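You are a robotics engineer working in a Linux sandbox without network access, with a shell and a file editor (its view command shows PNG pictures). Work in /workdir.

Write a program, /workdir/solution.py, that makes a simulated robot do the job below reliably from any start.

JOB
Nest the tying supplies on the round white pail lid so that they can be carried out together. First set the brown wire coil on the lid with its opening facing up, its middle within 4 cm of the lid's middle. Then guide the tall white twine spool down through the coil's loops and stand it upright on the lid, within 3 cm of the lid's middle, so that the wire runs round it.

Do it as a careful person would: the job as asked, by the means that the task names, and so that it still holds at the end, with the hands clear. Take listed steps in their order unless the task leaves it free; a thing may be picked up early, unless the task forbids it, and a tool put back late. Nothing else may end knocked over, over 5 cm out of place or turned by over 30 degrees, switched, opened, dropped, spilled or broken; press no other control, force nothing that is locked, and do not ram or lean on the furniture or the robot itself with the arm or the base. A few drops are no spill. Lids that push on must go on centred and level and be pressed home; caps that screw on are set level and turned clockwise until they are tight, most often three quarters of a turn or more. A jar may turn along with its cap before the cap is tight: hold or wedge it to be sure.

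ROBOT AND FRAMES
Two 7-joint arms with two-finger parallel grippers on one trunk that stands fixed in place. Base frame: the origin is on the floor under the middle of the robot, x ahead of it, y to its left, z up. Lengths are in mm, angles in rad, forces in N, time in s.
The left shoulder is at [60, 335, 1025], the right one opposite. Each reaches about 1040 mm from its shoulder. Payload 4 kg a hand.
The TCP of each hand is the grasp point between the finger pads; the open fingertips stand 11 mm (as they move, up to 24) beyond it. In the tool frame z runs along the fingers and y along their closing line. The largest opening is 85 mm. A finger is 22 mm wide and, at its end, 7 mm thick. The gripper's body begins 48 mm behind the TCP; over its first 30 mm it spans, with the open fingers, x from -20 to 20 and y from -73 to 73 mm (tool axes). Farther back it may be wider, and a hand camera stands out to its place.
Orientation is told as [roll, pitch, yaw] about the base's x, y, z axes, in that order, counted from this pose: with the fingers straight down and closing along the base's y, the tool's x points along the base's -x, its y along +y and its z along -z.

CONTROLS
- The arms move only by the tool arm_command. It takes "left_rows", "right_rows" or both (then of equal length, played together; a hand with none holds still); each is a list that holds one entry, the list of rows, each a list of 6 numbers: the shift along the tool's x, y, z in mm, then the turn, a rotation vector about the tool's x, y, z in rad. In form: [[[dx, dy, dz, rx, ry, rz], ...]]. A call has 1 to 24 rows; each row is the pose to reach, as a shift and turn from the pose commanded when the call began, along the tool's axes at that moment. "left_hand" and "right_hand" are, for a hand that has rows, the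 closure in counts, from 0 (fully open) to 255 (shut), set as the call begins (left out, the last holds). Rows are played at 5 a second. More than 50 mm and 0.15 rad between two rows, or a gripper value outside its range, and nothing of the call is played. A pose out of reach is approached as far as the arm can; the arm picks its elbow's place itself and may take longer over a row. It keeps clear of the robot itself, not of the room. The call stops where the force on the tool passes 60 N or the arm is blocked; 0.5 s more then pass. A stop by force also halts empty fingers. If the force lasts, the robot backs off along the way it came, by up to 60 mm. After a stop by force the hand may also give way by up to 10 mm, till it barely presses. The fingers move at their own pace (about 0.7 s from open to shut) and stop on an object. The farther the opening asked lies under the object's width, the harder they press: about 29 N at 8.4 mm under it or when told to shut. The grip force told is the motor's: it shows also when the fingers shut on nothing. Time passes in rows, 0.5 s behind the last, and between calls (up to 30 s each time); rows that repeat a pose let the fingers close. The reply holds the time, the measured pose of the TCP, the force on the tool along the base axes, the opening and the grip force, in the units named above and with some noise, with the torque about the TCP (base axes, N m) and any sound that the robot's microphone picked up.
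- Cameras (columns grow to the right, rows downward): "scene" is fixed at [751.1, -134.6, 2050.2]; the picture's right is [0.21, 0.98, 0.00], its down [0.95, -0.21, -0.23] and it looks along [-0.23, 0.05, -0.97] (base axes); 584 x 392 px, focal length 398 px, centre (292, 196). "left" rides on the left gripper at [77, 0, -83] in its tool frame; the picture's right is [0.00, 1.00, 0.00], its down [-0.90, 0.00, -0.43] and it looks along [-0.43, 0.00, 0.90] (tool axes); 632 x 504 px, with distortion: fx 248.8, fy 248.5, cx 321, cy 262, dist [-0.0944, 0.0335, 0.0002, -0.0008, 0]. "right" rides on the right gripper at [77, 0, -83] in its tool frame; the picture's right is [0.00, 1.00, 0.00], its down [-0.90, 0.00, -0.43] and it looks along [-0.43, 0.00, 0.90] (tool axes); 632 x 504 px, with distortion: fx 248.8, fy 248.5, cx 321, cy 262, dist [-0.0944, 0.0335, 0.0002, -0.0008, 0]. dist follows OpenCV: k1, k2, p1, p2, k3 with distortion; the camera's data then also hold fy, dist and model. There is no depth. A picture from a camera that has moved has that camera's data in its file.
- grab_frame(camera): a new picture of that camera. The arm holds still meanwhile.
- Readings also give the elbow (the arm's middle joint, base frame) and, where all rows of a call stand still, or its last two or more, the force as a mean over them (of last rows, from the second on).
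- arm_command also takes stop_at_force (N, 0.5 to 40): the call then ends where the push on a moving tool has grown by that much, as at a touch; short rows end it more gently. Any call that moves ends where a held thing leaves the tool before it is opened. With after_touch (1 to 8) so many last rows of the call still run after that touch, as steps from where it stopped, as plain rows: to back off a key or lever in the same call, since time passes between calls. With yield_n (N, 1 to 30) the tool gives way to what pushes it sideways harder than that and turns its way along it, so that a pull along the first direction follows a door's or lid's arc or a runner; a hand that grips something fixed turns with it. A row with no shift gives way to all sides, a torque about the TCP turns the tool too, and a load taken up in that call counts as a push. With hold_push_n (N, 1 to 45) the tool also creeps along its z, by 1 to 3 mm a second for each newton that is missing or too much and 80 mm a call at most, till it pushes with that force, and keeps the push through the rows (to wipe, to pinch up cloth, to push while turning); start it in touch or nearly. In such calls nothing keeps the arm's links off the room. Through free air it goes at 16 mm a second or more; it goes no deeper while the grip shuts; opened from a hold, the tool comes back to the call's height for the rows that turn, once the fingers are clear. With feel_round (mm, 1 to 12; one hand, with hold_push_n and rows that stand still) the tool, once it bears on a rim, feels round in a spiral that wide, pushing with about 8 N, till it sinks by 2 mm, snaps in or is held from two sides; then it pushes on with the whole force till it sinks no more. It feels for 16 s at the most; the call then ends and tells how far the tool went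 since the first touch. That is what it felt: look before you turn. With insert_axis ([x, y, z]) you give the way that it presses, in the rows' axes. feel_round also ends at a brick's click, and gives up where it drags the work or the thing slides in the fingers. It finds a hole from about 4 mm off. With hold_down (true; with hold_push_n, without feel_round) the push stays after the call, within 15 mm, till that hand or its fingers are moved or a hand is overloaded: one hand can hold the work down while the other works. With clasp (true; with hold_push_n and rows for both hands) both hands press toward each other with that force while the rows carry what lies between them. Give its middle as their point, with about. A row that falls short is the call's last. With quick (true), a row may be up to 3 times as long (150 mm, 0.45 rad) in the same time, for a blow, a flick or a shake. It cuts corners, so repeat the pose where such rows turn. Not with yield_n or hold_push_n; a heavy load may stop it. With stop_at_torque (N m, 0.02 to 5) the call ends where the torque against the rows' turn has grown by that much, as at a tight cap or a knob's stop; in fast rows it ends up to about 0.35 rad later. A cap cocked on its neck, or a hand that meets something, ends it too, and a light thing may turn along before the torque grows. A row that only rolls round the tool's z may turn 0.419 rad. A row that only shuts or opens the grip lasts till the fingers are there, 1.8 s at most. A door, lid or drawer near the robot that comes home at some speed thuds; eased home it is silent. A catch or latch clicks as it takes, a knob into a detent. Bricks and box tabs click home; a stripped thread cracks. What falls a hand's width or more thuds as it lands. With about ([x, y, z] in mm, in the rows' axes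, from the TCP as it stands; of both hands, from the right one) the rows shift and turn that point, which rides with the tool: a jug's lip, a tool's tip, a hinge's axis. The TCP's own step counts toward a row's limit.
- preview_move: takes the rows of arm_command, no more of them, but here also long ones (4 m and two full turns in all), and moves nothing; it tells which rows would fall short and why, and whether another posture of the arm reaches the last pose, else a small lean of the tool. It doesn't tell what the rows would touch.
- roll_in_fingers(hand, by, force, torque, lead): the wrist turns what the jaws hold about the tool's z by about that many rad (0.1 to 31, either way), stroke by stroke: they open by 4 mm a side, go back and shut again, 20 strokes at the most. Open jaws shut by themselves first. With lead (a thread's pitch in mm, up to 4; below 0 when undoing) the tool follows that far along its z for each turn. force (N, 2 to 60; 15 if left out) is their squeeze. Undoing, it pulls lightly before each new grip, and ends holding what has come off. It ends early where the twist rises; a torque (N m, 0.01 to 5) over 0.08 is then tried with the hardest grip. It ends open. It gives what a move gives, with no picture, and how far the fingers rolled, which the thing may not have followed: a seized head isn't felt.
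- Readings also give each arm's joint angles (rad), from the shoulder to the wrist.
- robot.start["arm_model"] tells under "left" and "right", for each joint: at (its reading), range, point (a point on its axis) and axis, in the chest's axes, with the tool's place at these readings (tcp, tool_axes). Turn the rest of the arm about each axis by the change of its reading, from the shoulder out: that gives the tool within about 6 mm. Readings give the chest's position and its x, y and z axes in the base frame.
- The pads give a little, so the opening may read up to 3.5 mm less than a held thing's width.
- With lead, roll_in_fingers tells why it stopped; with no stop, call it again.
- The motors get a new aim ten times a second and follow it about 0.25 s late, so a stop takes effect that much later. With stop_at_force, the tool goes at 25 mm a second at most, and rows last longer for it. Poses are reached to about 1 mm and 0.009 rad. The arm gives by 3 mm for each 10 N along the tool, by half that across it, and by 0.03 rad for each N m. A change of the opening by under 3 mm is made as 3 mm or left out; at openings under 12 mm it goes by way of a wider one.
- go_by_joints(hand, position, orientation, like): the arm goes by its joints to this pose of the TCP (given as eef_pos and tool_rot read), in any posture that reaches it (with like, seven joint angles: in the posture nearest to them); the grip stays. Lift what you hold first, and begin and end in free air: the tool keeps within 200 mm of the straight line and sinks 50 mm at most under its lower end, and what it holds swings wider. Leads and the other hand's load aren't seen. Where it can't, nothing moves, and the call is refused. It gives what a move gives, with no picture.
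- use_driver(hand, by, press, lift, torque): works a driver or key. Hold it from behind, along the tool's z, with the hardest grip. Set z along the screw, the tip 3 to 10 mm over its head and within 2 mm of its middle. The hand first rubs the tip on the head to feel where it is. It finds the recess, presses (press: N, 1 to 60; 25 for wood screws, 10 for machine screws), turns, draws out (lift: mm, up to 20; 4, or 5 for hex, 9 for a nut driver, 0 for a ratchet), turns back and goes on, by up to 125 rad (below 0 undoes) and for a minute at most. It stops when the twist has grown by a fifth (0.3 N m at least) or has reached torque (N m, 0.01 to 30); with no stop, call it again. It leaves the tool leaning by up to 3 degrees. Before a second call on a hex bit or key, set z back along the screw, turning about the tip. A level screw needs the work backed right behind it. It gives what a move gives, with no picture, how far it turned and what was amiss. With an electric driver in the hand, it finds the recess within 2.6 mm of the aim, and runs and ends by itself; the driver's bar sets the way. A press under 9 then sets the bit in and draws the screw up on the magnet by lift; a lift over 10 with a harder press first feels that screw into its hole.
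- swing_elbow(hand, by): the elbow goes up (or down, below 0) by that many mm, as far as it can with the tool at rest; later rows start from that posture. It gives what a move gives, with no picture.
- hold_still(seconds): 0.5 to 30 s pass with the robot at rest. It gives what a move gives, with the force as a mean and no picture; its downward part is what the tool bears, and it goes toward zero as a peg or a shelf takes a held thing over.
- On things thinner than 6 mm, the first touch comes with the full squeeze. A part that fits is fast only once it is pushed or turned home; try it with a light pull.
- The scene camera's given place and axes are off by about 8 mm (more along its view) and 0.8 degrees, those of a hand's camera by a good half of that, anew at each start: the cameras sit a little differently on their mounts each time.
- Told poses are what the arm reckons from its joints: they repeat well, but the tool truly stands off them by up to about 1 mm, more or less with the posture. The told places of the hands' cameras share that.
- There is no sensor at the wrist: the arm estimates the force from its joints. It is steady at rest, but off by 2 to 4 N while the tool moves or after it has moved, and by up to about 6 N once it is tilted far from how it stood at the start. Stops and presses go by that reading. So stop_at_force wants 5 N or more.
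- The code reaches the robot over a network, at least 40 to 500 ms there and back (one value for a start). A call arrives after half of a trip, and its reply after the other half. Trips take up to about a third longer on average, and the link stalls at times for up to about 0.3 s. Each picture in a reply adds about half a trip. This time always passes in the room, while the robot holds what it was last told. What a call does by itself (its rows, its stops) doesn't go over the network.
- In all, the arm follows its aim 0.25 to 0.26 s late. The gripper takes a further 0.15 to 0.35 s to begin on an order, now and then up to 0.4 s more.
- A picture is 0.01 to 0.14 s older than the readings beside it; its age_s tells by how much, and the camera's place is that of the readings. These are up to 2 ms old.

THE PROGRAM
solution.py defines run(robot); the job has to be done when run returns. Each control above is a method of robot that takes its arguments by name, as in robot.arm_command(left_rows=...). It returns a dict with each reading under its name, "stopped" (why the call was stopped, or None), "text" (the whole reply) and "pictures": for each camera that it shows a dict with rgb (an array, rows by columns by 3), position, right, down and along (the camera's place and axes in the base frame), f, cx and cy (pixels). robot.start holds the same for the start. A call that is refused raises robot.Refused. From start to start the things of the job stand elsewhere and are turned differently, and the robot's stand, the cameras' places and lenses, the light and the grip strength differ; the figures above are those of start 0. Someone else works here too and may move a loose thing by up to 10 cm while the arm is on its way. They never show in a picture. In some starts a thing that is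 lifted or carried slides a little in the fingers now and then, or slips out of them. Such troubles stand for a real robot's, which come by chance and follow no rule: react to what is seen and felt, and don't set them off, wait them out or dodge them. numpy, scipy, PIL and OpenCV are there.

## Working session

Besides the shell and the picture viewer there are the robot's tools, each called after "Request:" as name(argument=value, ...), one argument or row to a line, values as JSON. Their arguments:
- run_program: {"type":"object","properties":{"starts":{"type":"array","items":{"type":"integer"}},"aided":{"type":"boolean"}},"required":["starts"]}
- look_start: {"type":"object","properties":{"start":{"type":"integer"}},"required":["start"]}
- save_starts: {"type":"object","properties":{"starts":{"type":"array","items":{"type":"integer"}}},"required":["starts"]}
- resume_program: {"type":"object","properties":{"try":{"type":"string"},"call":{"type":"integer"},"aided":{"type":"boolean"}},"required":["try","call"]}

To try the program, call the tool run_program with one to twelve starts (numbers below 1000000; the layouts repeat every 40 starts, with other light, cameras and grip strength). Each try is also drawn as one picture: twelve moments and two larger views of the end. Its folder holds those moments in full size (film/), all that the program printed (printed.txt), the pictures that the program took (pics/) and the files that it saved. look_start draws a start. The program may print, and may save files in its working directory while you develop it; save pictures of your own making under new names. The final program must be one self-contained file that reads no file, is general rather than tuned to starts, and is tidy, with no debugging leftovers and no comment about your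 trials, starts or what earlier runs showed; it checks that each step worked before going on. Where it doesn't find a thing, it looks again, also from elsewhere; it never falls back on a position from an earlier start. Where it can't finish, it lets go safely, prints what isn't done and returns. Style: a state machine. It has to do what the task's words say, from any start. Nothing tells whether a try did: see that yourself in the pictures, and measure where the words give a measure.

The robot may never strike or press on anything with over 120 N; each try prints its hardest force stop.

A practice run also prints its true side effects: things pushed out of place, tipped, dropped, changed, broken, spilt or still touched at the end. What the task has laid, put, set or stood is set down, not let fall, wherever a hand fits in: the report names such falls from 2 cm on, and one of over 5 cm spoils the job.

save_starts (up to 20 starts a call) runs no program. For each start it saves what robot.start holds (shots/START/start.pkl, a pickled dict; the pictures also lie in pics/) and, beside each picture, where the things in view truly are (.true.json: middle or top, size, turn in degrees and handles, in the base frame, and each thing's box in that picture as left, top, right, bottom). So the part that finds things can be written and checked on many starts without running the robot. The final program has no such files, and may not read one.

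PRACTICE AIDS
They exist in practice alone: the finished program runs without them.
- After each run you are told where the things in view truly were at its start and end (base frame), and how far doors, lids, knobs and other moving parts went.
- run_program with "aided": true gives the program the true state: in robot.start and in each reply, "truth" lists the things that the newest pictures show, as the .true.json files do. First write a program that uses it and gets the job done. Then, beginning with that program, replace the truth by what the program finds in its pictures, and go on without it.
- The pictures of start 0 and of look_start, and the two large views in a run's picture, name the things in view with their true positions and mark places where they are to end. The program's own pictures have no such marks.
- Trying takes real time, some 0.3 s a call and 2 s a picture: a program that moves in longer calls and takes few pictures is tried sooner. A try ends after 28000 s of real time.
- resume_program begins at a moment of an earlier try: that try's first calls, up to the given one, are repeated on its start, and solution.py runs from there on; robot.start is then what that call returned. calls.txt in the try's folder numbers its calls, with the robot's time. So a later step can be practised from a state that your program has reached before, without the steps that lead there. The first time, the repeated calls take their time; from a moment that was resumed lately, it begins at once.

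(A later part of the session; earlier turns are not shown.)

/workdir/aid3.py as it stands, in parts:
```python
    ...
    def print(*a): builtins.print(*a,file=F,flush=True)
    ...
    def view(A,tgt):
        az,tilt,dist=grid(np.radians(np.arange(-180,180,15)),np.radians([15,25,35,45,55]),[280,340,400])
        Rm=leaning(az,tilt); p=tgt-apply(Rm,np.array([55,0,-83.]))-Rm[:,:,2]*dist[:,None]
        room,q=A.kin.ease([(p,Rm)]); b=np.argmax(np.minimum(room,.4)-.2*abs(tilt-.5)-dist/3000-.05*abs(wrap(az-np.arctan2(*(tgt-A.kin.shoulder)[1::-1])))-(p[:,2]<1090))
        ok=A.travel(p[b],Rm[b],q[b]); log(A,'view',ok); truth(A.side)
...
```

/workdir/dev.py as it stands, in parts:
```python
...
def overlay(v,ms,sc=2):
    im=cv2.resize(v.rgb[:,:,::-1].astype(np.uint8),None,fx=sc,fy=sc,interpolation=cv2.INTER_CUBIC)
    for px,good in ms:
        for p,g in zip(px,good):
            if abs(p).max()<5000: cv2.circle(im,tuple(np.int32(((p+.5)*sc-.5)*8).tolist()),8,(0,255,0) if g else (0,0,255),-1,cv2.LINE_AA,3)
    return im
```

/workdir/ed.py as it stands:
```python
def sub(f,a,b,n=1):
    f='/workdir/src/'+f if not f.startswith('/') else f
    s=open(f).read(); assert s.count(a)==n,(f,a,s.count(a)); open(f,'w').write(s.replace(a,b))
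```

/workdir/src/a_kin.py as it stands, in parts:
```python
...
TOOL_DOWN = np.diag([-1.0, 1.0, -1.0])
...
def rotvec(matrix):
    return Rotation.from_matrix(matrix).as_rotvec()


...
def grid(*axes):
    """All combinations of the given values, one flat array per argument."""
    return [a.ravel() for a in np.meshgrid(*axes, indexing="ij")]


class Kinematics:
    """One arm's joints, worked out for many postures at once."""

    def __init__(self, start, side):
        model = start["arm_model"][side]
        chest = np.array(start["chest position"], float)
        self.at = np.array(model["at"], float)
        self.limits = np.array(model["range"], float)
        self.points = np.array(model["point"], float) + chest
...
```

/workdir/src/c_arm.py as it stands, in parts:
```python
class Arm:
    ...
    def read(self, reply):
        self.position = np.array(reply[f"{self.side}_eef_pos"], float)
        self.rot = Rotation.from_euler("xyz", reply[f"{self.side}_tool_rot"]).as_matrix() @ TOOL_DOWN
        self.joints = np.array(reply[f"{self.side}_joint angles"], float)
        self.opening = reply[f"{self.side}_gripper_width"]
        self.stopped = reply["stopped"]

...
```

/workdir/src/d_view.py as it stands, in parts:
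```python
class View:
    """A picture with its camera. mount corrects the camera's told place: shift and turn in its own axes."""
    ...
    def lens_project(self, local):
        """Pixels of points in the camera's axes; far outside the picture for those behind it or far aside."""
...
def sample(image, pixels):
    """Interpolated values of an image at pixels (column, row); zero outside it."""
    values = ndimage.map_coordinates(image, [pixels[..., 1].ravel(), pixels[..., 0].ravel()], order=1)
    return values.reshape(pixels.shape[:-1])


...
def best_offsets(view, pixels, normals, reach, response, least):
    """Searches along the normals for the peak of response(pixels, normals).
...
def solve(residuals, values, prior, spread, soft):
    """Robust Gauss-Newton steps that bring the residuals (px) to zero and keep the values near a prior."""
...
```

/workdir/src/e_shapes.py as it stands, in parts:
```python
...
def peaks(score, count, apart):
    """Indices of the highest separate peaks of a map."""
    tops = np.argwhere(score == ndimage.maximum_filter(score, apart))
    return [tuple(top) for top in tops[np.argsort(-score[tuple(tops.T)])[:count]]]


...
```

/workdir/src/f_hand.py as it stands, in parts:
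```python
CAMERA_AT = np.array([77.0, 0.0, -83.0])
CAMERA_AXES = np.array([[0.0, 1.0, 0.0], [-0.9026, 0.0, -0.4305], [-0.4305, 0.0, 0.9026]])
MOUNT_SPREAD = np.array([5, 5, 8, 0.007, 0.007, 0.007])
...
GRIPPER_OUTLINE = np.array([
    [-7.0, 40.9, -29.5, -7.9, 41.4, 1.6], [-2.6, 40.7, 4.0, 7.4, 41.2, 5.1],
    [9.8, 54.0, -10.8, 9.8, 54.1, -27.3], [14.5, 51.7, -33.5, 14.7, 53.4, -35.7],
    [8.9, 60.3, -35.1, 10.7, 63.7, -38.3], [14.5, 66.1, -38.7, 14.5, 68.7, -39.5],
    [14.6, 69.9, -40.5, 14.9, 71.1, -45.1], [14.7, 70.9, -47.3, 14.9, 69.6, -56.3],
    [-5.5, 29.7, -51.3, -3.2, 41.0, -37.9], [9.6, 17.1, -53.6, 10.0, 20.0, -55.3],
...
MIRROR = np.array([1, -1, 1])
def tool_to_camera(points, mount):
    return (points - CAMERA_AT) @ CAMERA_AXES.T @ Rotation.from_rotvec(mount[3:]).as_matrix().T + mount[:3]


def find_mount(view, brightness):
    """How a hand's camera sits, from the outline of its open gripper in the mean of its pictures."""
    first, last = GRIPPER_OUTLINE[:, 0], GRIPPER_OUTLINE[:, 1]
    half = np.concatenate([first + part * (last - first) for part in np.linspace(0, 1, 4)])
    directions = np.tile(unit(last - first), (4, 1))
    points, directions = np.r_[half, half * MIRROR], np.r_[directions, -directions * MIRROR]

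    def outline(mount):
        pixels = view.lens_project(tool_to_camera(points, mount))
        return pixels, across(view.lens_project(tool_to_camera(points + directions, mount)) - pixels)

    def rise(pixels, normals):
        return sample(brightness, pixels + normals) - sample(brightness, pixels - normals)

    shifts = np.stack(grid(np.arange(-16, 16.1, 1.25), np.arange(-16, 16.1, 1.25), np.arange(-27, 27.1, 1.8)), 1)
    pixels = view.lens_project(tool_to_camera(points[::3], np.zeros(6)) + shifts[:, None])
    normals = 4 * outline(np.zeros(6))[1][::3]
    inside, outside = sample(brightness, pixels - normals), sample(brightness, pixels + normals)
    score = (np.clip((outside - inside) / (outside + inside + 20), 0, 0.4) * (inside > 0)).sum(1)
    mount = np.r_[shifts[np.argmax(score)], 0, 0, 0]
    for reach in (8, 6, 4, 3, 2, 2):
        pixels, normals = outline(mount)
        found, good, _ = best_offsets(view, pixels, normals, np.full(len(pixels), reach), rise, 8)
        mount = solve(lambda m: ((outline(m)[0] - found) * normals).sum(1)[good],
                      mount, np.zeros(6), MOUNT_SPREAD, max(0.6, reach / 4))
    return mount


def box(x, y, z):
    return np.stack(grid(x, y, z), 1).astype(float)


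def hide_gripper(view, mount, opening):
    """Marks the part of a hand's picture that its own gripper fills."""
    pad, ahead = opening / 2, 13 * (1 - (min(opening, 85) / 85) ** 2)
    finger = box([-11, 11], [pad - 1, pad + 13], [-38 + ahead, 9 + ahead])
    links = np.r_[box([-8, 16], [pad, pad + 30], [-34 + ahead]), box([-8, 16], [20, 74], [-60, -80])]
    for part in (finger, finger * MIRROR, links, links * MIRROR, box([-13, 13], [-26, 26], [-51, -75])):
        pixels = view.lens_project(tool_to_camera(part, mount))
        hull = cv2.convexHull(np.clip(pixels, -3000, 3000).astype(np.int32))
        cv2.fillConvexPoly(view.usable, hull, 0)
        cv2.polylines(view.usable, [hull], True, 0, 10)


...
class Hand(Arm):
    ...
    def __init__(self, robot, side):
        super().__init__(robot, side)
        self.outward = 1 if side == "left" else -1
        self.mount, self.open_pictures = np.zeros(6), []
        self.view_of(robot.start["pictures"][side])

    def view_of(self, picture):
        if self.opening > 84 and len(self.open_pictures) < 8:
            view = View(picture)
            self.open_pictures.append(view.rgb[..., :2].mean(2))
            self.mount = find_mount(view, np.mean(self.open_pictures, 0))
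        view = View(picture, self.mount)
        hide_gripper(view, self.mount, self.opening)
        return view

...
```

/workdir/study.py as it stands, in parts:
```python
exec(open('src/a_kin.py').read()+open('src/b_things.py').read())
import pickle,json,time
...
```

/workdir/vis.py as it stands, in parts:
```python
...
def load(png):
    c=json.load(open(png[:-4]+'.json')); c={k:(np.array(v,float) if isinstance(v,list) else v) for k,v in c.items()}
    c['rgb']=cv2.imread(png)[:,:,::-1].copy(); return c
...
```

```bash
cd /workdir && cat src/i_job.py; cat devlog.py build.sh ed.py sm.py lg.sh show.py
```

```text
BENCH = (250, 900, -750, 750)
MOST_ATTEMPTS = 6


class Job:
    """The state machine. Each state does one step, checks it and returns the next state."""

    def __init__(self, robot):
        self.robot = robot
        self.left, self.right = Hand(robot, "left"), Hand(robot, "right")
        self.lid, self.coil, self.spool = Lid(), Coil(), Spool()
        self.lid.covers, self.coil.covers = [self.coil, self.spool], [self.spool]
        self.spool.covers = [self.lid, self.coil]
        self.load, self.worker, self.plan, self.grip = self.coil, self.right, None, None
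        self.attempts = Counter()
        self.trouble = ""

    def run(self):
        state = self.survey
        while state is not None:
            self.attempts[state.__name__, self.load.name] += 1
            if self.attempts[state.__name__, self.load.name] > MOST_ATTEMPTS:
                state = self.failing(f"step '{state.__name__}' failed too often for the {self.load.name}")
            try:
                state = state()
            except self.robot.Refused as refusal:
                state = None if state == self.give_up else self.failing(f"the robot refused a move ({refusal})")

    def failing(self, trouble):
        self.trouble = trouble
        return self.give_up

    # Looking

    def other(self, hand):
        return self.right if hand is self.left else self.left

    @property
    def watcher(self):
        return self.other(self.worker)

    def look(self, hand):
        view = hand.look()
        hide_arm(view, self.other(hand))
        return view

    def go_look(self, hand, target, azimuth, tilt, distance):
        """Brings a hand to where its camera sees the target. True if it got there."""
        self.rise(hand)
        return any(hand.is_at(position, rot, slack=5) or hand.travel(position, rot, joints)
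                   for position, rot, joints in lookouts(hand, target, azimuth, tilt, distance))

    def take_post(self, hand):
        """Brings a hand to its own side of the lid, where it watches the lid and is out of the other's way."""
        return self.go_look(hand, self.lid.middle + 60 * UP, -1.2 * hand.outward, 0.87, 430)

    def seek(self, thing, lid):
        """Looks for a thing at its last place, from two sides, then all over the bench. True if it was found."""
        last = thing.pose[:2]
        sweep = sorted(zip(*grid([470, 700], np.arange(-600, 601, 240))), key=lambda p: np.linalg.norm(p - last))
        for place, aside in [(last, 0.0), (last, 0.7), *((place, 0.0) for place in sweep)]:
            target = np.r_[place, BENCH_Z + 60]
            hand = self.left if target[1] > (0 if lid is None else lid.pose[1]) else self.right
            bearing = target - hand.kin.shoulder
            if self.go_look(hand, target, np.arctan2(bearing[1], bearing[0]) - aside * hand.outward, 0.6, 350):
                if thing.see(self.look(hand), around(target, 180), lid):
                    return True
        return False

    # Moving

    def rise(self, hand):
        if hand.position[2] < TRAVEL_Z - 35:
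            hand.move(way_up(hand))

    def obstacles(self):
        """Points that the working hand must keep clear of: the thing it isn't moving, and the other hand."""
        thing = self.spool if self.load is self.coil else self.coil
        other_hand = self.watcher.position + box([-25, 25], [-70, 70], [25, -80]) @ self.watcher.rot.T
        return np.r_[placed(thing.pose, thing.skin), other_hand]

    def holds_load(self):
        return self.worker.opening > self.load.least_width

    def track_load(self):
        self.load.pose = held_pose(self.grip, self.worker.position, self.worker.rot)

    def lower(self, depth):
        """Lowers the load until it touches something, by depth at most. True if it touched."""
        hand, end = self.worker, self.worker.position[2] - depth
        for bottom, step in ((end + 35, 10), (end, 4)):
            while hand.position[2] > bottom + 3:
                before = hand.position[2]
                if hand.shift((bottom - before) * UP, step=step, stop_at_force=6):
                    break
                if "force" not in (hand.stopped or ""):
                    return False
                if hand.position[2] < end + 14 or before - hand.position[2] < 3:
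                    return True
        return False

    def let_go(self):
        """Opens the fingers and draws them back and up."""
        hand = self.worker
        self.grip = None
        hand.grip(self.load.closure)
        hand.move([backed(hand.position, hand.rot)], step=15)
        self.rise(hand)
        if self.load.closure:
            hand.grip(0)

    def put_down(self):
        """Stands whatever the fingers still hold on what is beneath it, and lets go."""
        if self.grip is not None:
            self.track_load()
            if self.worker.opening > 2:
                self.lower(self.load.pose[2] - BENCH_Z + 8)
            self.load.pose = np.r_[self.load.pose[:2], BENCH_Z, 0, 0, self.load.pose[5]]
            self.let_go()

    # States

    def survey(self):
        view = View(self.robot.start["pictures"]["scene"])
        for hand in (self.left, self.right):
            hide_arm(view, hand)
        for thing in (self.lid, self.coil, self.spool):
            thing.glimpse(view, BENCH)
        return self.find_lid

    def find_lid(self):
        hand = self.right if self.coil.pose[1] > self.lid.pose[1] else self.left
        seen = self.take_post(hand) and self.lid.see_again(self.look(hand), None)
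        if not seen and not self.seek(self.lid, None):
            return self.failing("the lid was not found")
        return self.find_spool

    def find_spool(self):
        """The spool's place is needed early, to keep the coil and the hand clear of it."""
        if not self.seek(self.spool, self.lid):
            return self.failing("the spool was not found standing on the bench")
        return self.find_load

    def find_load(self):
        if not self.seek(self.load, self.lid):
            return self.failing(f"the {self.load.name} was not found standing on the bench")
        return self.choose_grip

    def choose_grip(self):
        nearer = self.left if self.load.pose[1] > self.lid.pose[1] else self.right
        for self.worker in (nearer, self.other(nearer)):
            self.take_post(self.watcher)
            self.plan = make_plan(self.worker, self.load, self.lid.middle, self.obstacles())
            if self.plan is not None:
                return self.approach
        return self.failing(f"neither hand can bring the {self.load.name} to the lid")

    def approach(self):
        """Brings the open fingers round the load, looking again on the way in."""
        hand, load = self.worker, self.load
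        planned = load.pose

        def grasp_pose():
            return holding(self.plan.grip, load.pose[:3], pose_axes(load.pose))

        self.rise(hand)
        if not hand.travel(*raised(hand, *backed(*grasp_pose())), self.plan.joints):
            return self.find_load
        for distance in (STANDOFF, load.last_look):
            if not hand.move([backed(*grasp_pose(), distance)], step=25):
                return self.back_off
            if not load.see_again(self.look(hand), self.lid):
                return self.back_off
            if apart(load.pose, planned) > 20 or abs(wrap(load.pose[5] - planned[5])) > 0.2:
                return self.back_off
        if load.closure or not hand.is_at(*backed(*grasp_pose(), load.last_look), slack=0.25):
            hand.move([backed(*grasp_pose(), load.last_look)], closure=load.closure)
        if not hand.move([grasp_pose()], step=8, stop_at_force=8):
            return self.back_off
        return self.pick_up

    def back_off(self):
        self.let_go()
        return self.find_load

    def pick_up(self):
        hand, load = self.worker, self.load
        self.look(hand)
        hand.grip(255)
        if not load.gripped_width[0] < hand.opening < load.gripped_width[1]:
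            return self.back_off
        self.grip = self.plan.grip
        self.track_load()
        lifted = holding(self.grip, np.r_[load.pose[:2], load.carry_z], turn("z", load.pose[5]))
        if not hand.move([lifted], step=18) or not self.holds_load():
            return self.recover
        return self.carry

    def carry(self):
        hand, load = self.worker, self.load
        self.track_load()
        self.lid.see_again(self.look(self.watcher), None)
        plan = make_plan(hand, load, self.lid.middle, self.obstacles(), self.grip) or self.plan
        way = route(load.pose, self.lid.middle, load.carry_z, plan.swing)
        if not hand.move([holding(self.grip, *stage) for stage in way], step=25) or not self.holds_load():
            return self.recover
        return self.align

    def align(self):
        """Centres the load over the lid, as the other hand's camera sees both."""
        hand, load = self.worker, self.load
        for _ in range(4):
            self.track_load()
            view = self.look(self.watcher)
            if not self.lid.see_again(view, None) and not (self.take_post(self.watcher)
                                                           and self.lid.see_again(self.look(self.watcher), None)):
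                return self.recover
            if load.see_held(view):
                self.grip = grip_on(load.pose, hand.position, hand.rot)
            centred, _ = holding(self.grip, np.r_[self.lid.pose[:2], load.carry_z], turn("z", load.pose[5]))
            if apart(centred, hand.position) < 3:
                break
            if not hand.shift(centred - hand.position, step=15) or not self.holds_load():
                return self.recover
        return self.set_down

    def set_down(self):
        self.track_load()
        touched = self.lower(self.load.pose[2] - LID_TOP + 8)
        self.track_load()
        if not self.holds_load():
            return self.recover
        if touched and self.load.pose[2] > LID_TOP + 40:
            self.worker.shift((self.load.carry_z - self.load.pose[2]) * UP, step=15)
            return self.align
        self.load.pose = np.r_[self.load.pose[:2], LID_TOP, 0, 0, self.load.pose[5]]
        self.let_go()
        return self.check

    def recover(self):
        self.put_down()
        return self.find_load

    def check(self):
        """Looks at the lid with both hands clear of it, and goes on only if what was set there stands well."""
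        self.take_post(self.worker)
        loads = [self.coil] if self.load is self.coil else [self.coil, self.spool]
        for load in loads:
            if not any(self.stands_on_lid(load, hand) for hand in (self.watcher, self.worker)):
                self.load = load
                return self.find_load
        if self.load is self.coil:
            self.load = self.spool
            return self.find_load
        print("Done: the coil lies on the lid and the spool stands inside it.")
        return None

    def stands_on_lid(self, load, hand):
        view = self.look(hand)
        if not self.lid.see_again(view, None):
            return False
        return (load.see_again(view, self.lid) and apart(load.pose, self.lid.pose) < load.tolerance
                and lean_of(load.pose) < 0.05 and abs(load.pose[2] - LID_TOP) < 8)

    def give_up(self):
        undone = "the coil is not on the lid, and " if self.load is self.coil else ""
        print(f"Not done: {undone}the spool does not stand inside the coil; {self.trouble}.")
        self.put_down()
        return None


def run(robot):
    Job(robot).run()


# ---- development logging (not part of the final program)
np.set_printoptions(suppress=True, precision=1, linewidth=200)
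_LOG = {}


def _log(*a):
    print(*a, file=_LOG["f"], flush=True)


def _ps(p):
    return "None" if p is None else f"({p[0]:.0f},{p[1]:.0f},{p[2]:.0f} l{np.degrees(lean_of(p)):.0f} h{np.degrees(wrap(p[5])):.0f})"


class _Proxy:
    def __init__(self, robot):
        self._r, self.start, self.Refused, self.n = robot, robot.start, robot.Refused, 0

    def __getattr__(self, name):
        def call(**kw):
            self.n += 1
            try:
                r = getattr(self._r, name)(**kw)
            except self.Refused as e:
                _log(f"    #{self.n} {name} REFUSED", str(e)[:200])
                raise
            side = kw.get("hand") or kw.get("camera") or ("left" if "left_rows" in kw else "right")
            if name == "grab_frame":
                _LOG["pic"] = r["pictures"][side]
                _LOG["truth"] = {t["name"].split()[-1]: t for t in r.get("truth") or [] if t["name"] in ("wire coil", "pail lid", "twine spool")}
                _log(f"    #{self.n} look {side}", *[f"{k}:{np.array(t['centre'])} y{t['yaw']:.0f} t{t['tilt']}" for k, t in _LOG["truth"].items()])
            else:
                extra = [l[:110] for l in r["text"].split("\n") if not l.startswith(("left_", "right_", "chest", "t:", "stopped")) and "joints allow" not in l]
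                _log(f"    #{self.n} {name[:5]} {side} t{r['t']:.0f}", np.array(r[side + "_eef_pos"]), "w", r[side + "_gripper_width"], "F", np.array(r[side + "_ft_force"]),
                     (r["stopped"] or "")[:75], extra or "")
            return r
        return call


def _patch():
    import pickle
    shots = []
    for n in [n for n in vars(Job) if n in _STATES]:
        def w(f):
            def g(self):
                _log(f.__name__.upper(), self.load.name, self.worker.side)
                return f(self)
            g.__name__ = f.__name__
            return g
        setattr(Job, n, w(getattr(Job, n)))
    acc = Thing.accept

    def accept(self, found):
        ok = acc(self, found)
        _log(f"      see {self.name} {_ps(found.pose)} a{found.agreement:.2f} s{found.support}", "" if ok else "NO")
        return ok
    Thing.accept = accept
    lk = Job.look

    def look(self, hand):
        v = lk(self, hand)
        o = self.other(hand)
        shots.append(dict(n=self.robot.n, cam=hand.side, pic=_LOG["pic"], mount=hand.mount, truth=_LOG["truth"], opening=hand.opening,
                          usable=v.usable > .5, tool=(hand.position, hand.rot), other=(o.position, o.rot, o.opening), poses={t.name: t.pose for t in (self.lid, self.coil, self.spool)}))
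        pickle.dump(shots, open("tr.pkl", "wb"))
        return v
    Job.look = look
    mp = make_plan

    def plan(arm, load, *a):
        p = mp(arm, load, *a)
        _log("      plan", None if p is None else (p.grip.offset, p.grip.axes[:, 2], round(np.degrees(p.swing)), p.joints))
        return p
    globals()["make_plan"] = plan


_STATES = "survey find_lid find_spool find_load choose_grip approach back_off pick_up carry align set_down recover check give_up".split()


def run(robot):
    _LOG["f"] = open("log.txt", "w")
    if not _LOG.get("patched"):
        _patch()
        _LOG["patched"] = True
    Job(_Proxy(robot)).run()
#!/bin/bash
cd /workdir
cat src/[a-z]_*.py > solution.py
[ "$1" = dev ] && cat devlog.py >> solution.py
python3 -c "import ast;ast.parse(open('solution.py').read())" && wc solution.py
def sub(f,a,b,n=1):
    f='/workdir/src/'+f if not f.startswith('/') else f
    s=open(f).read(); assert s.count(a)==n,(f,a,s.count(a)); open(f,'w').write(s.replace(a,b))
# sm.py prefix : per run the state sequence, NO-sightings, min agreement, stops
import sys,glob,re
for d in sorted(glob.glob(f'/workdir/runs/{sys.argv[1]}_*'),key=lambda d:int(re.findall(r'\d+',d)[-1])):
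    L=open(d+'/log.txt').read().split('\n')
    st=[l.split()[0] for l in L if l[:1].isupper()]
    std='SURVEY FIND_LID FIND_SPOOL FIND_LOAD CHOOSE_GRIP APPROACH PICK_UP CARRY ALIGN SET_DOWN CHECK FIND_LOAD CHOOSE_GRIP APPROACH PICK_UP CARRY ALIGN SET_DOWN CHECK'.split()
    lo={}
    for l in L:
        m=re.search(r'see (\w+) .* a([\d.]+) s(\d+) *(NO)?',l)
        if m and not m[4]: a,s=lo.get(m[1],(9,999)); lo[m[1]]=(min(a,float(m[2])),min(s,int(m[3])))
    no=sum(l.endswith('NO') for l in L)
    odd=[l.split()[0]+':'+l.split('): ')[-1][:25] for l in L if 'stopped' in l and 'force on the tool changed' not in l or 'REFUSED' in l or "['" in l or '["' in l]
    print(d.split('_')[-1],'std' if st==std else ' '.join(s[:5].lower()+s[-1:].lower()*(s[:4]=='FIND') for s in st[2:]),' '.join(f'{k[0]}{a}/{s}' for k,(a,s) in lo.items()),f'NO{no}' if no else '',*odd)
#!/bin/bash
# lg.sh run from to : compact log between call numbers
sed 's/  */ /g; s/F \[[^]]*\]//; s/\. / /g; s/\.\]/]/g; s/\[ /[/g; s/ lid:[^t]*t0//' /workdir/runs/$1/log.txt | awk -v a=$2 -v b=$3 '/^ #/{n=substr($1,2)+0} n>=a&&n<=b' | cut -c1-${4:-150}
# show.py run n1 n2 ... -> a.png (cropped to option), with model overlays off
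import sys,pickle,cv2,numpy as np
TR={r['n']:r for r in pickle.load(open(f'runs/{sys.argv[1]}/tr.pkl','rb'))}
ims=[]
for n in map(int,sys.argv[2:]):
    im=np.asarray(TR[n]['pic']['rgb'])[:,:,2::-1].copy(); cv2.putText(im,str(n),(5,490),0,.8,(0,255,0),2); ims.append(im)
c=min(3,len(ims))
while len(ims)%c: ims.append(ims[0]*0)
cv2.imwrite('a.png',np.vstack([np.hstack(ims[k:k+c]) for k in range(0,len(ims),c)]))
```

```bash
cd /workdir && cat dev.py cal4.py ev4.py; cat > t1.py <<'E'
import pickle,sys,numpy as np
exec(open('dev.py').read())
np.set_printoptions(suppress=True,precision=2,linewidth=200)
for s in range(30):
    st=pickle.load(open(f'shots/{s}/start.pkl','rb'))
    out=[]
    for side in('left','right'):
        p=st['pictures'][side]; pos=np.array(st[side+'_eef_pos']); rot=Rotation.from_euler('xyz',st[side+'_tool_rot']).as_matrix()@TOOL_DOWN
        at=rot.T@(np.array(p['position'])-pos); ax=np.array([p['right'],p['down'],p['along']])@rot
        out.append(f"{CAMERA_AXES@(at-CAMERA_AT)} {np.degrees(rotvec(ax@CAMERA_AXES.T))} f{p['f']:.0f}")
    print(s,*out)
E
python3 t1.py
```

```text
import glob,pickle,json,sys,os
for f in sorted(glob.glob('/workdir/src/[a-z]_*.py')): exec(compile(open(f).read(),f,'exec'))
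np.set_printoptions(suppress=True,precision=2,linewidth=170)
def tpose(t):
    z={'wire coil':860+(t['centre'][2]-933),'pail lid':860+(t['centre'][2]-872),'twine spool':860+(t['centre'][2]-947)}[t['name']]
    if abs(z-884)<1.5: z=884
    if abs(z-860)<1.5: z=860
    return np.r_[t['centre'][:2],z,0,0,np.radians(t['yaw'])]
def loadpic(png):
    c=json.load(open(png[:-4]+'.json')); c['rgb']=cv2.imread(png)[:,:,::-1].copy(); return c
def overlay(v,ms,sc=2):
    im=cv2.resize(v.rgb[:,:,::-1].astype(np.uint8),None,fx=sc,fy=sc,interpolation=cv2.INTER_CUBIC)
    for px,good in ms:
        for p,g in zip(px,good):
            if abs(p).max()<5000: cv2.circle(im,tuple(np.int32(((p+.5)*sc-.5)*8).tolist()),8,(0,255,0) if g else (0,0,255),-1,cv2.LINE_AA,3)
    return im
exec(open('ev4.py').read().split("if __name__")[0])
np.set_printoptions(suppress=True,precision=3,linewidth=150)
M={'coil':match_coil,'lid':match_lid,'spool':match_spool}
def truemount(TR,cam):
    rs=[r for r in TR if r['cam']==cam and r['opening']>84 and r['other'][2]>84][:6]
    m=np.r_[rs[-1]['mount'],0]
    vs=[mk(r) for r in rs]
    def setm(v,r,m):
        told=np.array([r['pic'][k] for k in('right','down','along')],float)
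        v.axes=Rotation.from_rotvec(m[3:6]).as_matrix()@told; v.position=np.array(r['pic']['position'])-v.axes.T@m[:3]
        v.focal=np.array([r['pic']['f'],r['pic']['fy']])*(1+m[6])
    for reach in (8,6,4,3):
        obs=[]
        for r,(v,*ts) in zip(rs,vs):
            setm(v,r,m)
            for t in ts:
                if t.name in r['truth'] and t.name!='spool' and np.linalg.norm(t.pose[:3]-v.position)<600:
                    p,f,n,g,s=M[t.name](v,t.pose,reach); obs.append((r,v,placed(t.pose,p[g]),f[g],n[g]))
        def res(m):
            o=[]
            for r,v,p,f,n in obs: setm(v,r,m); o.append(((v.project(p)-f)*n).sum(1))
            return np.concatenate(o)
        m=solve(res,m,np.zeros(7),np.r_[10,10,15,.02,.02,.02,.03],1.0)
    return m,rs[-1]['mount'],np.median(abs(res(m)))
for d in sys.argv[1:]:
    TR=pickle.load(open(f'runs/{d}/tr.pkl','rb'))
    for cam in ('right',):
        m,e,r=truemount(TR,cam); print(d[4:],'true',m[:3].round(1),(m[3:]*1000).round(),'est',e[:3].round(1),(e[3:]*1000).round(),round(r,2),TR[0]['pic']['f'])
exec(open('dev.py').read())
def mk(r):
    v=View(r['pic'],r['mount']); v.usable=r['usable'].astype(np.float32)
    L,C,S=Lid(),Coil(),Spool(); L.covers=[C,S]; C.covers=[S]; S.covers=[L,C]
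    for t in (L,C,S):
        t.pose=tpose(r['truth'][t.name]) if t.name in r['truth'] else r['poses'][t.name]
    return v,L,C,S
if __name__=='__main__':
  TR={r['n']:r for r in pickle.load(open(f'runs/{sys.argv[1]}/tr.pkl','rb'))}
  for n in map(int,sys.argv[2:]):
    v,*ts=mk(TR[n]); out=[]
    for t in ts:
        v.doubt(t.covers); f=t.settle(v,[t.pose+[3,-4,0,0,0,0]]); out.append(f"{t.name} {f.pose[:3]-t.pose[:3]} a{f.agreement:.2f} s{f.support}")
    print(n,*out)
0 [ 0.35 -0.12  1.33] [-0.04  0.03  0.01] f249 [-0.1  -0.06 -0.58] [ 0.05 -0.02  0.07] f249
1 [ 0.1  -0.38  1.26] [-0.    0.06  0.09] f249 [ 0.33  0.22 -0.55] [0.07 0.16 0.07] f249
2 [-0.06  0.02  1.12] [-0.07 -0.06 -0.04] f249 [-0.03  0.11 -1.01] [-0.1   0.    0.04] f249
3 [-0.05 -0.56  1.17] [0.06 0.08 0.15] f249 [ 0.15  0.38 -0.88] [-0.01  0.03  0.09] f249
4 [ 0.12 -0.1   0.7 ] [-0.11  0.11 -0.02] f249 [ 0.5   0.25 -0.77] [-0.13  0.11 -0.01] f249
5 [ 0.1  -0.33  1.39] [-0.04 -0.03  0.02] f249 [ 0.2   0.13 -0.43] [0.02 0.01 0.06] f249
6 [ 0.06 -0.38  1.04] [-0.03 -0.07  0.  ] f249 [ 0.2  -0.11 -0.94] [-0.02 -0.07 -0.01] f249
7 [ 0.3  -0.47  1.22] [-0.02  0.    0.09] f249 [ 0.4  -0.04  2.86] [-0.06  0.01  0.08] f249
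8 [-0.1  -0.34  1.17] [-0.01  0.07  0.01] f249 [ 0.1   0.25 -0.77] [-0.06  0.1  -0.01] f249
9 [ 0.05 -0.25  1.21] [ 0.03  0.04 -0.05] f249 [-0.03  0.08 -0.63] [0.01 0.05 0.02] f249
10 [ 0.28 -0.7   1.  ] [-0.08 -0.05  0.03] f249 [ 0.11  0.08 -0.56] [ 0.   -0.04  0.  ] f249
11 [ 0.2  -0.51  1.31] [ 0.01  0.08 -0.05] f249 [-0.1   0.03 -0.54] [ 0.03  0.05 -0.06] f249
12 [-0.2  -0.34  0.95] [ 0.01  0.01 -0.02] f249 [-0.18 -0.04 -0.29] [ 0.01  0.11 -0.06] f249
13 [-0.02 -0.25  0.99] [-0.11  0.04  0.08] f249 [ 0.    0.39 -0.59] [-0.09  0.06  0.14] f249
14 [-0.2  -0.56  1.17] [0.07 0.02 0.1 ] f249 [ 0.    0.07 -0.85] [0.03 0.06 0.1 ] f249
15 [ 0.28 -0.52  1.08] [0.03 0.06 0.02] f249 [ 0.4  -0.15 -0.62] [ 0.06  0.06 -0.03] f249
16 [-0.12 -0.3   1.24] [-0.09 -0.13  0.05] f249 [ 0.01  0.12 -0.78] [-0.02 -0.03  0.05] f249
17 [-0.01 -0.4   0.95] [ 0.03 -0.02  0.01] f249 [ 0.2   0.39 -0.59] [ 0.02 -0.05  0.04] f249
18 [-0.3  -0.02  1.21] [-0.07  0.03 -0.05] f249 [ 0.   -0.19 -0.69] [-0.02  0.06 -0.07] f249
19 [ 0.05 -0.4   4.41] [ 0.09  0.01 -0.08] f249 [0.15 0.27 9.88] [ 0.03 -0.07  0.  ] f249
20 [ 0.   -0.16  1.03] [-0.01 -0.01 -0.01] f249 [ 0.17 -0.01 -0.51] [-0.09 -0.05  0.01] f249
21 [ 0.   -0.35  1.1 ] [-0.04  0.03 -0.01] f249 [ 0.4   0.12 -0.49] [ 0.04  0.09 -0.01] f249
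22 [ 0.15 -0.07  1.07] [-0.01 -0.02  0.01] f249 [-0.05 -0.06 -0.8 ] [ 0.04 -0.06  0.02] f249
23 [-0.22 -0.03  1.14] [0.01 0.04 0.05] f249 [-0.05  0.23 -0.75] [-0.01  0.07  0.06] f249
24 [ 0.24 -0.35  1.1 ] [ 0.03 -0.03  0.01] f249 [ 0.07  0.26 -0.38] [-0.05  0.06  0.01] f249
25 [ 0.3  -0.25  1.21] [-0.06  0.04 -0.09] f249 [-0.15  0.03 -0.76] [-0.04 -0.01  0.  ] f249
26 [ 0.1  -0.29  1.08] [-0.01 -0.04 -0.03] f249 [ 0.05  0.16 -0.81] [ 0.01 -0.07  0.06] f249
27 [ 0.02 -0.39  0.97] [-0.04  0.07 -0.12] f249 [-0.07 -0.01 -0.83] [-0.01  0.01 -0.1 ] f249
28 [ 0.05 -0.38  1.26] [-0.07 -0.   -0.02] f249 [ 0.2   0.17 -0.58] [ 0.03  0.07 -0.07] f249
29 [-0.32 -0.39  0.97] [-0.03 -0.17  0.01] f249 [ 0.15  0.31 -0.41] [-0.04 -0.1  -0.04] f249
```

```bash
cd /workdir && python3 - <<'E'
from ed import sub
sub('f_hand.py','''        self.mount, self.open_pictures = np.zeros(6), []
        self.view_of(robot.start["pictures"][side])
''','''        self.mount, self.open_pictures = np.zeros(6), []
        picture = robot.start["pictures"][side]
        told_at = self.rot.T @ (np.array(picture["position"]) - self.position)
        self.told_mount = np.r_[CAMERA_AXES @ (CAMERA_AT - told_at), 0, 0, 0]
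        self.view_of(picture)
''')
sub('f_hand.py','self.mount = find_mount(view, np.mean(self.open_pictures, 0))','self.mount = find_mount(view, np.mean(self.open_pictures, 0), self.told_mount)')
sub('f_hand.py','view = View(picture, self.mount)','view = View(picture, self.mount - self.told_mount)')
sub('f_hand.py','def find_mount(view, brightness):','def find_mount(view, brightness, expected):')
sub('f_hand.py','''    shifts = np.stack(grid(np.arange(-16, 16.1, 1.25), np.arange(-16, 16.1, 1.25), np.arange(-27, 27.1, 1.8)), 1)
''','''    shifts = box(np.arange(-16, 16.1, 1.25), np.arange(-16, 16.1, 1.25), np.arange(-27, 27.1, 1.8)) + expected[:3]
''')
sub('f_hand.py','mount, np.zeros(6), MOUNT_SPREAD','mount, expected, MOUNT_SPREAD')
sub('f_hand.py','''def box(x, y, z):
    return np.stack(grid(x, y, z), 1).astype(float)


''','')
sub('a_kin.py','''class Kinematics:''','''def box(x, y, z):
    return np.stack(grid(x, y, z), 1).astype(float)


class Kinematics:''')
sub('/workdir/devlog.py','mount=hand.mount,','mount=hand.mount - hand.told_mount,')
E
python3 cal4.py $(cd runs; ls -d 012_* 010_*)
```

```text
start1 true [ 0.9 -1.8 -0.9] [-4. 11. -2. -3.] est [ 2.4 -2.8 -0. ] [-4.  3. -0.] 0.46 248.8
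start10 true [ 0.8 -4.6  0.7] [-7. 11. -3. -4.] est [ 1.1 -4.2  2.2] [-6. 10. -0.] 0.42 248.8
start11 true [-1.  -3.2  0.6] [ 0.  9.  1. -4.] est [-0.1 -4.5  2.5] [-0.  5.  1.] 0.37 248.8
start13 true [-1.  -5.3 -5.6] [ -3.   3.  -8. -11.] est [-0.3 -5.9 -3.1] [-6.  0. -4.] 0.48 248.8
start2 true [ 8.1  0.6 -9.8] [ 3. 11.  2. -5.] est [ 6.2  0.2 -8.2] [ 3. 12.  6.] 0.49 248.8
start3 true [ 7.5 -2.  11.9] [-2. -3. -5. -1.] est [ 8.3 -1.5 13.3] [-2. -8. -3.] 0.33 248.8
start4 true [ 1.  -4.7 -1.2] [-0.  2. -0. -9.] est [ 1.9 -5.1  1.3] [-2. -1.  3.] 0.5 248.8
start5 true [ 4.2 -1.2  4.4] [ 4. 11. -2. -5.] est [ 6.2 -0.5  6.5] [4. 6. 5.] 0.49 248.8
start6 true [-1.2 -0.9  5.7] [ 1. -8.  4. -2.] est [-1.6 -1.6  7.6] [ 1. -6.  7.] 0.51 248.8
start7 true [-3.5  1.9 16.2] [ 3.  2. -6. -4.] est [-2.8 -0.3 13.1] [-2.  1. -1.] 0.49 248.8
start8 true [-5.2  1.1 -1.9] [-3.  4. -3.  2.] est [-3.7  0.6 -0.8] [-2.  1. -3.] 0.44 248.8
start9 true [-1.9  9.2  0.1] [12. -6. -2. -6.] est [-1.2  6.3  1.7] [ 5. -8. -2.] 0.37 248.8
start10 true [ 0.3 -3.6  0.8] [-6. 13. -2. -3.] est [ 1.2 -4.2  2.2] [-6. 10. -0.] 0.34 248.8
start12 true [-2.3  0.9 13. ] [  2. -11.   9.  -1.] est [-4.  -0.5 13.1] [ 2. -3.  6.] 0.46 248.8
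start14 true [1.6 6.2 0. ] [16.  9.  6. -8.] est [2.8 4.  2.8] [12.  4.  6.] 0.41 248.8
start15 true [ 0.2 -0.  -5.3] [-9.  3. -6. -3.] est [ 2.2  1.6 -2.3] [-2. -4. -7.] 0.36 248.8
start16 true [-1.4  1.2  3.2] [ 6. -8. -2. -7.] est [-3.3 -1.2  6.4] [ 0. -4. -1.] 0.62 248.8
start17 true [-0.8  0.7 10.9] [  3.   4. -14.  -4.] est [ 0.7 -1.  12. ] [ -0.   1. -10.] 0.37 248.8
start18 true [-1.4  1.2  2.7] [10.  0. -4. -4.] est [-1.6 -2.1  3.6] [ 2.  1. -5.] 0.49 248.8
start19 true [ 3.7 -3.3 22.2] [ 4. -5.  3. -5.] est [ 2.6 -3.6 13.2] [ 3. -5.  0.] 0.51 248.8
start20 true [-0.1  3.6  1.9] [10. -4.  6. -3.] est [-0.2  2.1  3.5] [ 6. -2.  1.] 0.45 248.8
start21 true [-0.7  0.4 -0.3] [ 8. 12.  6. -5.] est [ 1.2 -0.5  2.5] [6. 6. 7.] 0.37 248.8
start22 true [  0.9   1.6 -16.2] [ 5.  3. -4. -5.] est [ 5.8  4.5 -6.6] [15.  5. -8.] 0.35 248.8
start23 true [-2.1  0.3 -8.4] [ 6.  4.  2. -6.] est [-1.9 -0.5 -5.5] [5. 1. 2.] 0.47 248.8
```

```bash
cd /workdir && cat > t2.py <<'E'
exec(open('dev.py').read())
def outl(mount):
    first, last = GRIPPER_OUTLINE[:, 0], GRIPPER_OUTLINE[:, 1]
    half = np.concatenate([first + part * (last - first) for part in np.linspace(0, 1, 6)])
    return tool_to_camera(np.r_[half,half*MIRROR],mount)
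TR=pickle.load(open('runs/012_start22/tr.pkl','rb'))
rs=[r for r in TR if r['cam']=='right' and r['opening']>84]
v=View(rs[0]['pic']); v.rgb=np.mean([View(r['pic']).rgb for r in rs[:8]],0)
ims=[]
for m in (rs[-1]['mount'],np.array([.9,1.6,-16.2,.005,.003,-.004])):
    px=v.lens_project(outl(m)); ims.append(overlay(v,[(px,np.ones(len(px),bool))])[400:])
cv2.imwrite('a.png',np.vstack(ims))
E
python3 t2.py
```

```text
(no output)
```

View /workdir/a.png

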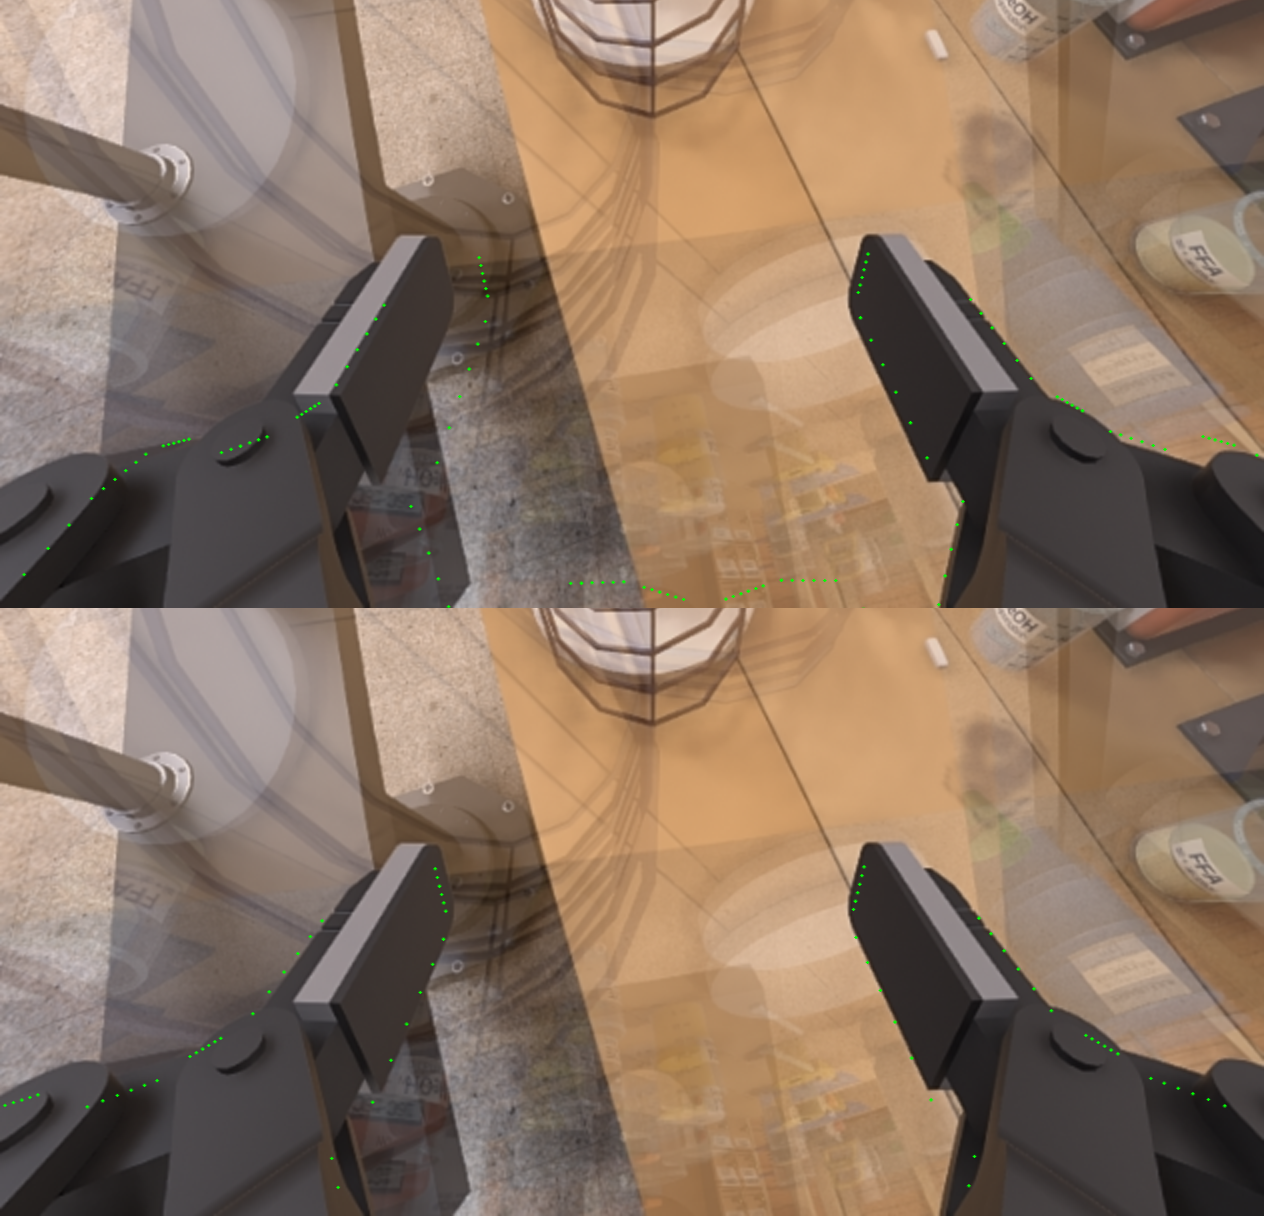

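```bash
cd /workdir && python3 - <<'E'
s=open('src/f_hand.py').read()
a=s.index('    shifts = box(np.arange(-16'); b=s.index('def hide_gripper')
s=s[:a]+'''    def refined(mount):
        for reach in (8, 6, 4, 3, 2, 2):
            pixels, normals = outline(mount)
            found, good, seen = best_offsets(view, pixels, normals, np.full(len(pixels), reach), rise, 8)

            def residuals(values):
                return ((outline(values)[0] - found) * normals).sum(1)[good]

            mount = solve(residuals, mount, expected, MOUNT_SPREAD, max(0.6, reach / 4))
        return (np.abs(residuals(mount)) < 0.8).sum() / (seen.sum() + 10), mount

    sideways, forward = np.arange(-17.5, 17.6, 1.25), np.arange(-30.6, 30.7, 1.8)
    shifts = box(sideways, sideways, forward).reshape(len(sideways), len(sideways), -1, 3) + expected[:3]
    pixels = view.lens_project(tool_to_camera(points[::3], np.zeros(6)) + shifts[..., None, :])
    normals = 4 * outline(np.zeros(6))[1][::3]
    inner, outer = sample(brightness, pixels - normals), sample(brightness, pixels + normals)
    score = ((np.clip((outer - inner) / (outer + inner + 20), 0, 0.3) - 0.12) * (inner > 0) * (outer > 0)).sum(-1)
    return max((refined(np.r_[shifts[peak], 0, 0, 0]) for peak in peaks(score, 4, 5)), key=lambda r: r[0])[1]


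'''+s[b:]
s=s.replace("    return max((refined","    global DBG; DBG=[refined(np.r_[shifts[peak], 0, 0, 0]) for peak in peaks(score, 4, 5)]\n    return max((refined")
open('src/f_hand.py','w').write(s)
E
cat > t3.py <<'E'
exec(open('dev.py').read())
import time
for s in range(30):
    st=pickle.load(open(f'shots/{s}/start.pkl','rb'))
    d=sorted(glob.glob(f'runs/01[02]_start{s}'))
    out=[]
    for side in('left','right'):
        p=st['pictures'][side]; pos=np.array(st[side+'_eef_pos']); rot=Rotation.from_euler('xyz',st[side+'_tool_rot']).as_matrix()@TOOL_DOWN
        told=np.r_[CAMERA_AXES@(CAMERA_AT-rot.T@(np.array(p['position'])-pos)),0,0,0]
        v=View(p); t=time.time(); m=find_mount(v,v.rgb[...,:2].mean(2),told); t=time.time()-t
        o=f"{m[:3].round(1)} {' '.join(f'{a:.2f}' for a,_ in DBG)}"
        if d:
            TR=pickle.load(open(d[-1]+'/tr.pkl','rb')); rs=[r for r in TR if r['cam']==side and r['opening']>84][:7]
            B=np.mean([v.rgb[...,:2].mean(2)]+[np.asarray(r['pic']['rgb'],np.float32)[...,:2].mean(2) for r in rs],0)
            m2=find_mount(v,B,told); o+=f" |d{np.abs(m2-m)[:3].max():.1f} old{np.abs(m2-rs[-1]['mount'])[:3].max():.1f} {max(a for a,_ in DBG):.2f}"
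        out.append(o)
    print(s,*out,sep='   ')
print(t)
E
python3 t3.py
```

```text
0   [ 0.6 -2.5  1.4] 0.79 0.27 0.26 0.23   [-3.3 -0.9  3.9] 0.83 0.25 0.27 0.23
1   [-3.9 -1.6  1. ] 0.76 0.24 0.25 0.24 |d0.2 old0.0 0.86   [ 2.3 -2.8  0. ] 0.85 0.22 0.26 0.16 |d0.1 old0.0 0.89
2   [ 0.9 -2.3 -4.4] 0.74 0.15 0.22 0.22 |d0.2 old0.0 0.84   [ 6.2  0.1 -8.2] 0.75 0.25 0.30 0.22 |d0.1 old0.0 0.80
3   [-2.1 -4.5  1.2] 0.84 0.24 0.30 0.18 |d0.1 old0.0 0.87   [ 8.3 -1.5 13.2] 0.81 0.28 0.29 0.15 |d0.1 old0.0 0.85
4   [ 2.   1.8 10.1] 0.73 0.26 0.22 0.17 |d0.1 old0.0 0.83   [ 1.9 -5.2  1.3] 0.73 0.23 0.32 0.29 |d0.1 old0.0 0.87
5   [ 0.7 -1.2  4.2] 0.65 0.28 0.21 0.19 |d0.3 old0.0 0.67   [ 6.2 -0.7  6.6] 0.58 0.21 0.19 0.16 |d0.2 old0.0 0.81
6   [-0.8 -0.6  4.3] 0.75 0.25 0.24 0.32 |d0.1 old0.0 0.88   [-1.6 -1.7  7.6] 0.70 0.31 0.27 0.27 |d0.0 old0.0 0.83
7   [ 1.  -0.6 -1.7] 0.76 0.27 0.24 0.20 |d0.3 old0.0 0.89   [-2.5 -0.1 13. ] 0.70 0.27 0.21 0.22 |d0.3 old0.0 0.82
8   [-2.8 -3.2 -2.3] 0.81 0.24 0.30 0.22 |d0.2 old0.0 0.88   [-3.9  0.7 -0.8] 0.72 0.25 0.26 0.25 |d0.2 old0.0 0.85
9   [-0.9  0.9 -0.8] 0.73 0.27 0.25 0.25 |d0.2 old0.0 0.89   [-1.2  6.3  1.6] 0.74 0.25 0.28 0.21 |d0.0 old0.0 0.89
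10   [ -1.2   2.5 -10.2] 0.77 0.26 0.26 0.24 |d0.4 old0.0 0.82   [ 1.1 -4.2  2.2] 0.73 0.31 0.27 0.24 |d0.1 old0.0 0.88
11   [ 0.6 -0.7 -7.7] 0.78 0.24 0.28 0.26 |d0.2 old0.0 0.86   [-0.1 -4.6  2.5] 0.80 0.26 0.29 0.25 |d0.1 old0.0 0.90
12   [-0.7 -5.4 -7.3] 0.77 0.25 0.19 0.18 |d0.1 old0.0 0.82   [-4.1 -0.6 13.3] 0.80 0.31 0.34 0.25 |d0.2 old0.0 0.69
13   [-1.7  0.4 -2.2] 0.76 0.23 0.17 0.19 |d0.2 old0.0 0.90   [-0.2 -5.9 -3. ] 0.80 0.25 0.27 0.17 |d0.1 old0.0 0.84
14   [-3.5 -2.4  8.5] 0.72 0.33 0.27 0.23 |d0.1 old0.0 0.85   [2.8 3.8 2.9] 0.79 0.33 0.31 0.24 |d0.2 old0.0 0.89
15   [1.1 0.5 0.7] 0.72 0.24 0.23 0.15 |d0.3 old0.0 0.81   [ 2.2  1.7 -2.3] 0.60 0.24 0.11 0.30 |d0.1 old0.0 0.83
16   [0.8 2.5 3. ] 0.77 0.24 0.30 0.20 |d0.0 old0.0 0.91   [-3.5 -1.3  6.5] 0.73 0.27 0.25 0.23 |d0.2 old0.0 0.86
17   [ 0.5 -5.8 12.8] 0.76 0.32 0.28 0.24 |d0.1 old0.0 0.76   [ 1.1 -1.  11.9] 0.73 0.31 0.25 0.24 |d0.4 old0.0 0.82
18   [2.  3.  1.2] 0.73 0.24 0.27 0.26 |d0.2 old0.0 0.88   [-1.5 -1.8  3.5] 0.70 0.25 0.21 0.25 |d0.3 old0.0 0.85
19   [ 0.9  3.  13. ] 0.61 0.25 0.24 0.26 |d0.2 old0.0 0.81   [ 2.7 -3.6 13.2] 0.71 0.29 0.22 0.19 |d0.1 old0.0 0.82
20   [-2.5 -0.8  3.3] 0.77 0.25 0.25 0.25 |d0.1 old0.0 0.86   [-0.1  2.1  3.5] 0.78 0.26 0.24 0.34 |d0.1 old0.0 0.89
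21   [-0.7  0.2 11.9] 0.79 0.20 0.29 0.32 |d0.1 old0.0 0.81   [ 1.2 -0.5  2.5] 0.83 0.30 0.30 0.18 |d0.0 old0.0 0.89
22   [-4.3 -0.1 -0.1] 0.75 0.29 0.25 0.12 |d0.1 old0.0 0.86   [  1.7   0.1 -13. ] 0.70 0.28 0.24 0.33 |d0.2 old6.4 0.69
23   [-2.9 -3.   7.8] 0.67 0.33 0.25 0.22 |d0.2 old0.0 0.84   [-1.8 -0.6 -5.4] 0.70 0.21 0.26 0.18 |d0.2 old0.0 0.80
24   [1.5 4.6 1.7] 0.72 0.32 0.24 0.24   [-1.7  5.3 13.1] 0.69 0.21 0.32 0.12
25   [-5.1 -3.7  4.6] 0.68 0.26 0.14 0.15   [1.3 1.7 0.8] 0.68 0.12 0.22 0.26
26   [1.1 0.1 3.5] 0.76 0.30 0.21 0.18   [ 6.8 -3.8  5.7] 0.71 0.26 0.28 0.24
27   [-1.6 -2.1 -0.2] 0.77 0.23 0.17 0.25   [1.9 1.2 0.5] 0.77 0.28 0.30 0.21
28   [-1.6  1.9  8.7] 0.77 0.24 0.25 0.26   [-1.4 -2.6  6.5] 0.74 0.24 0.27 0.26
29   [ 0.8 -1.3  1.2] 0.77 0.28 0.24 0.25   [ 1.4 -0.1 -2.3] 0.76 0.28 0.25 0.16
0.321244478225708
```

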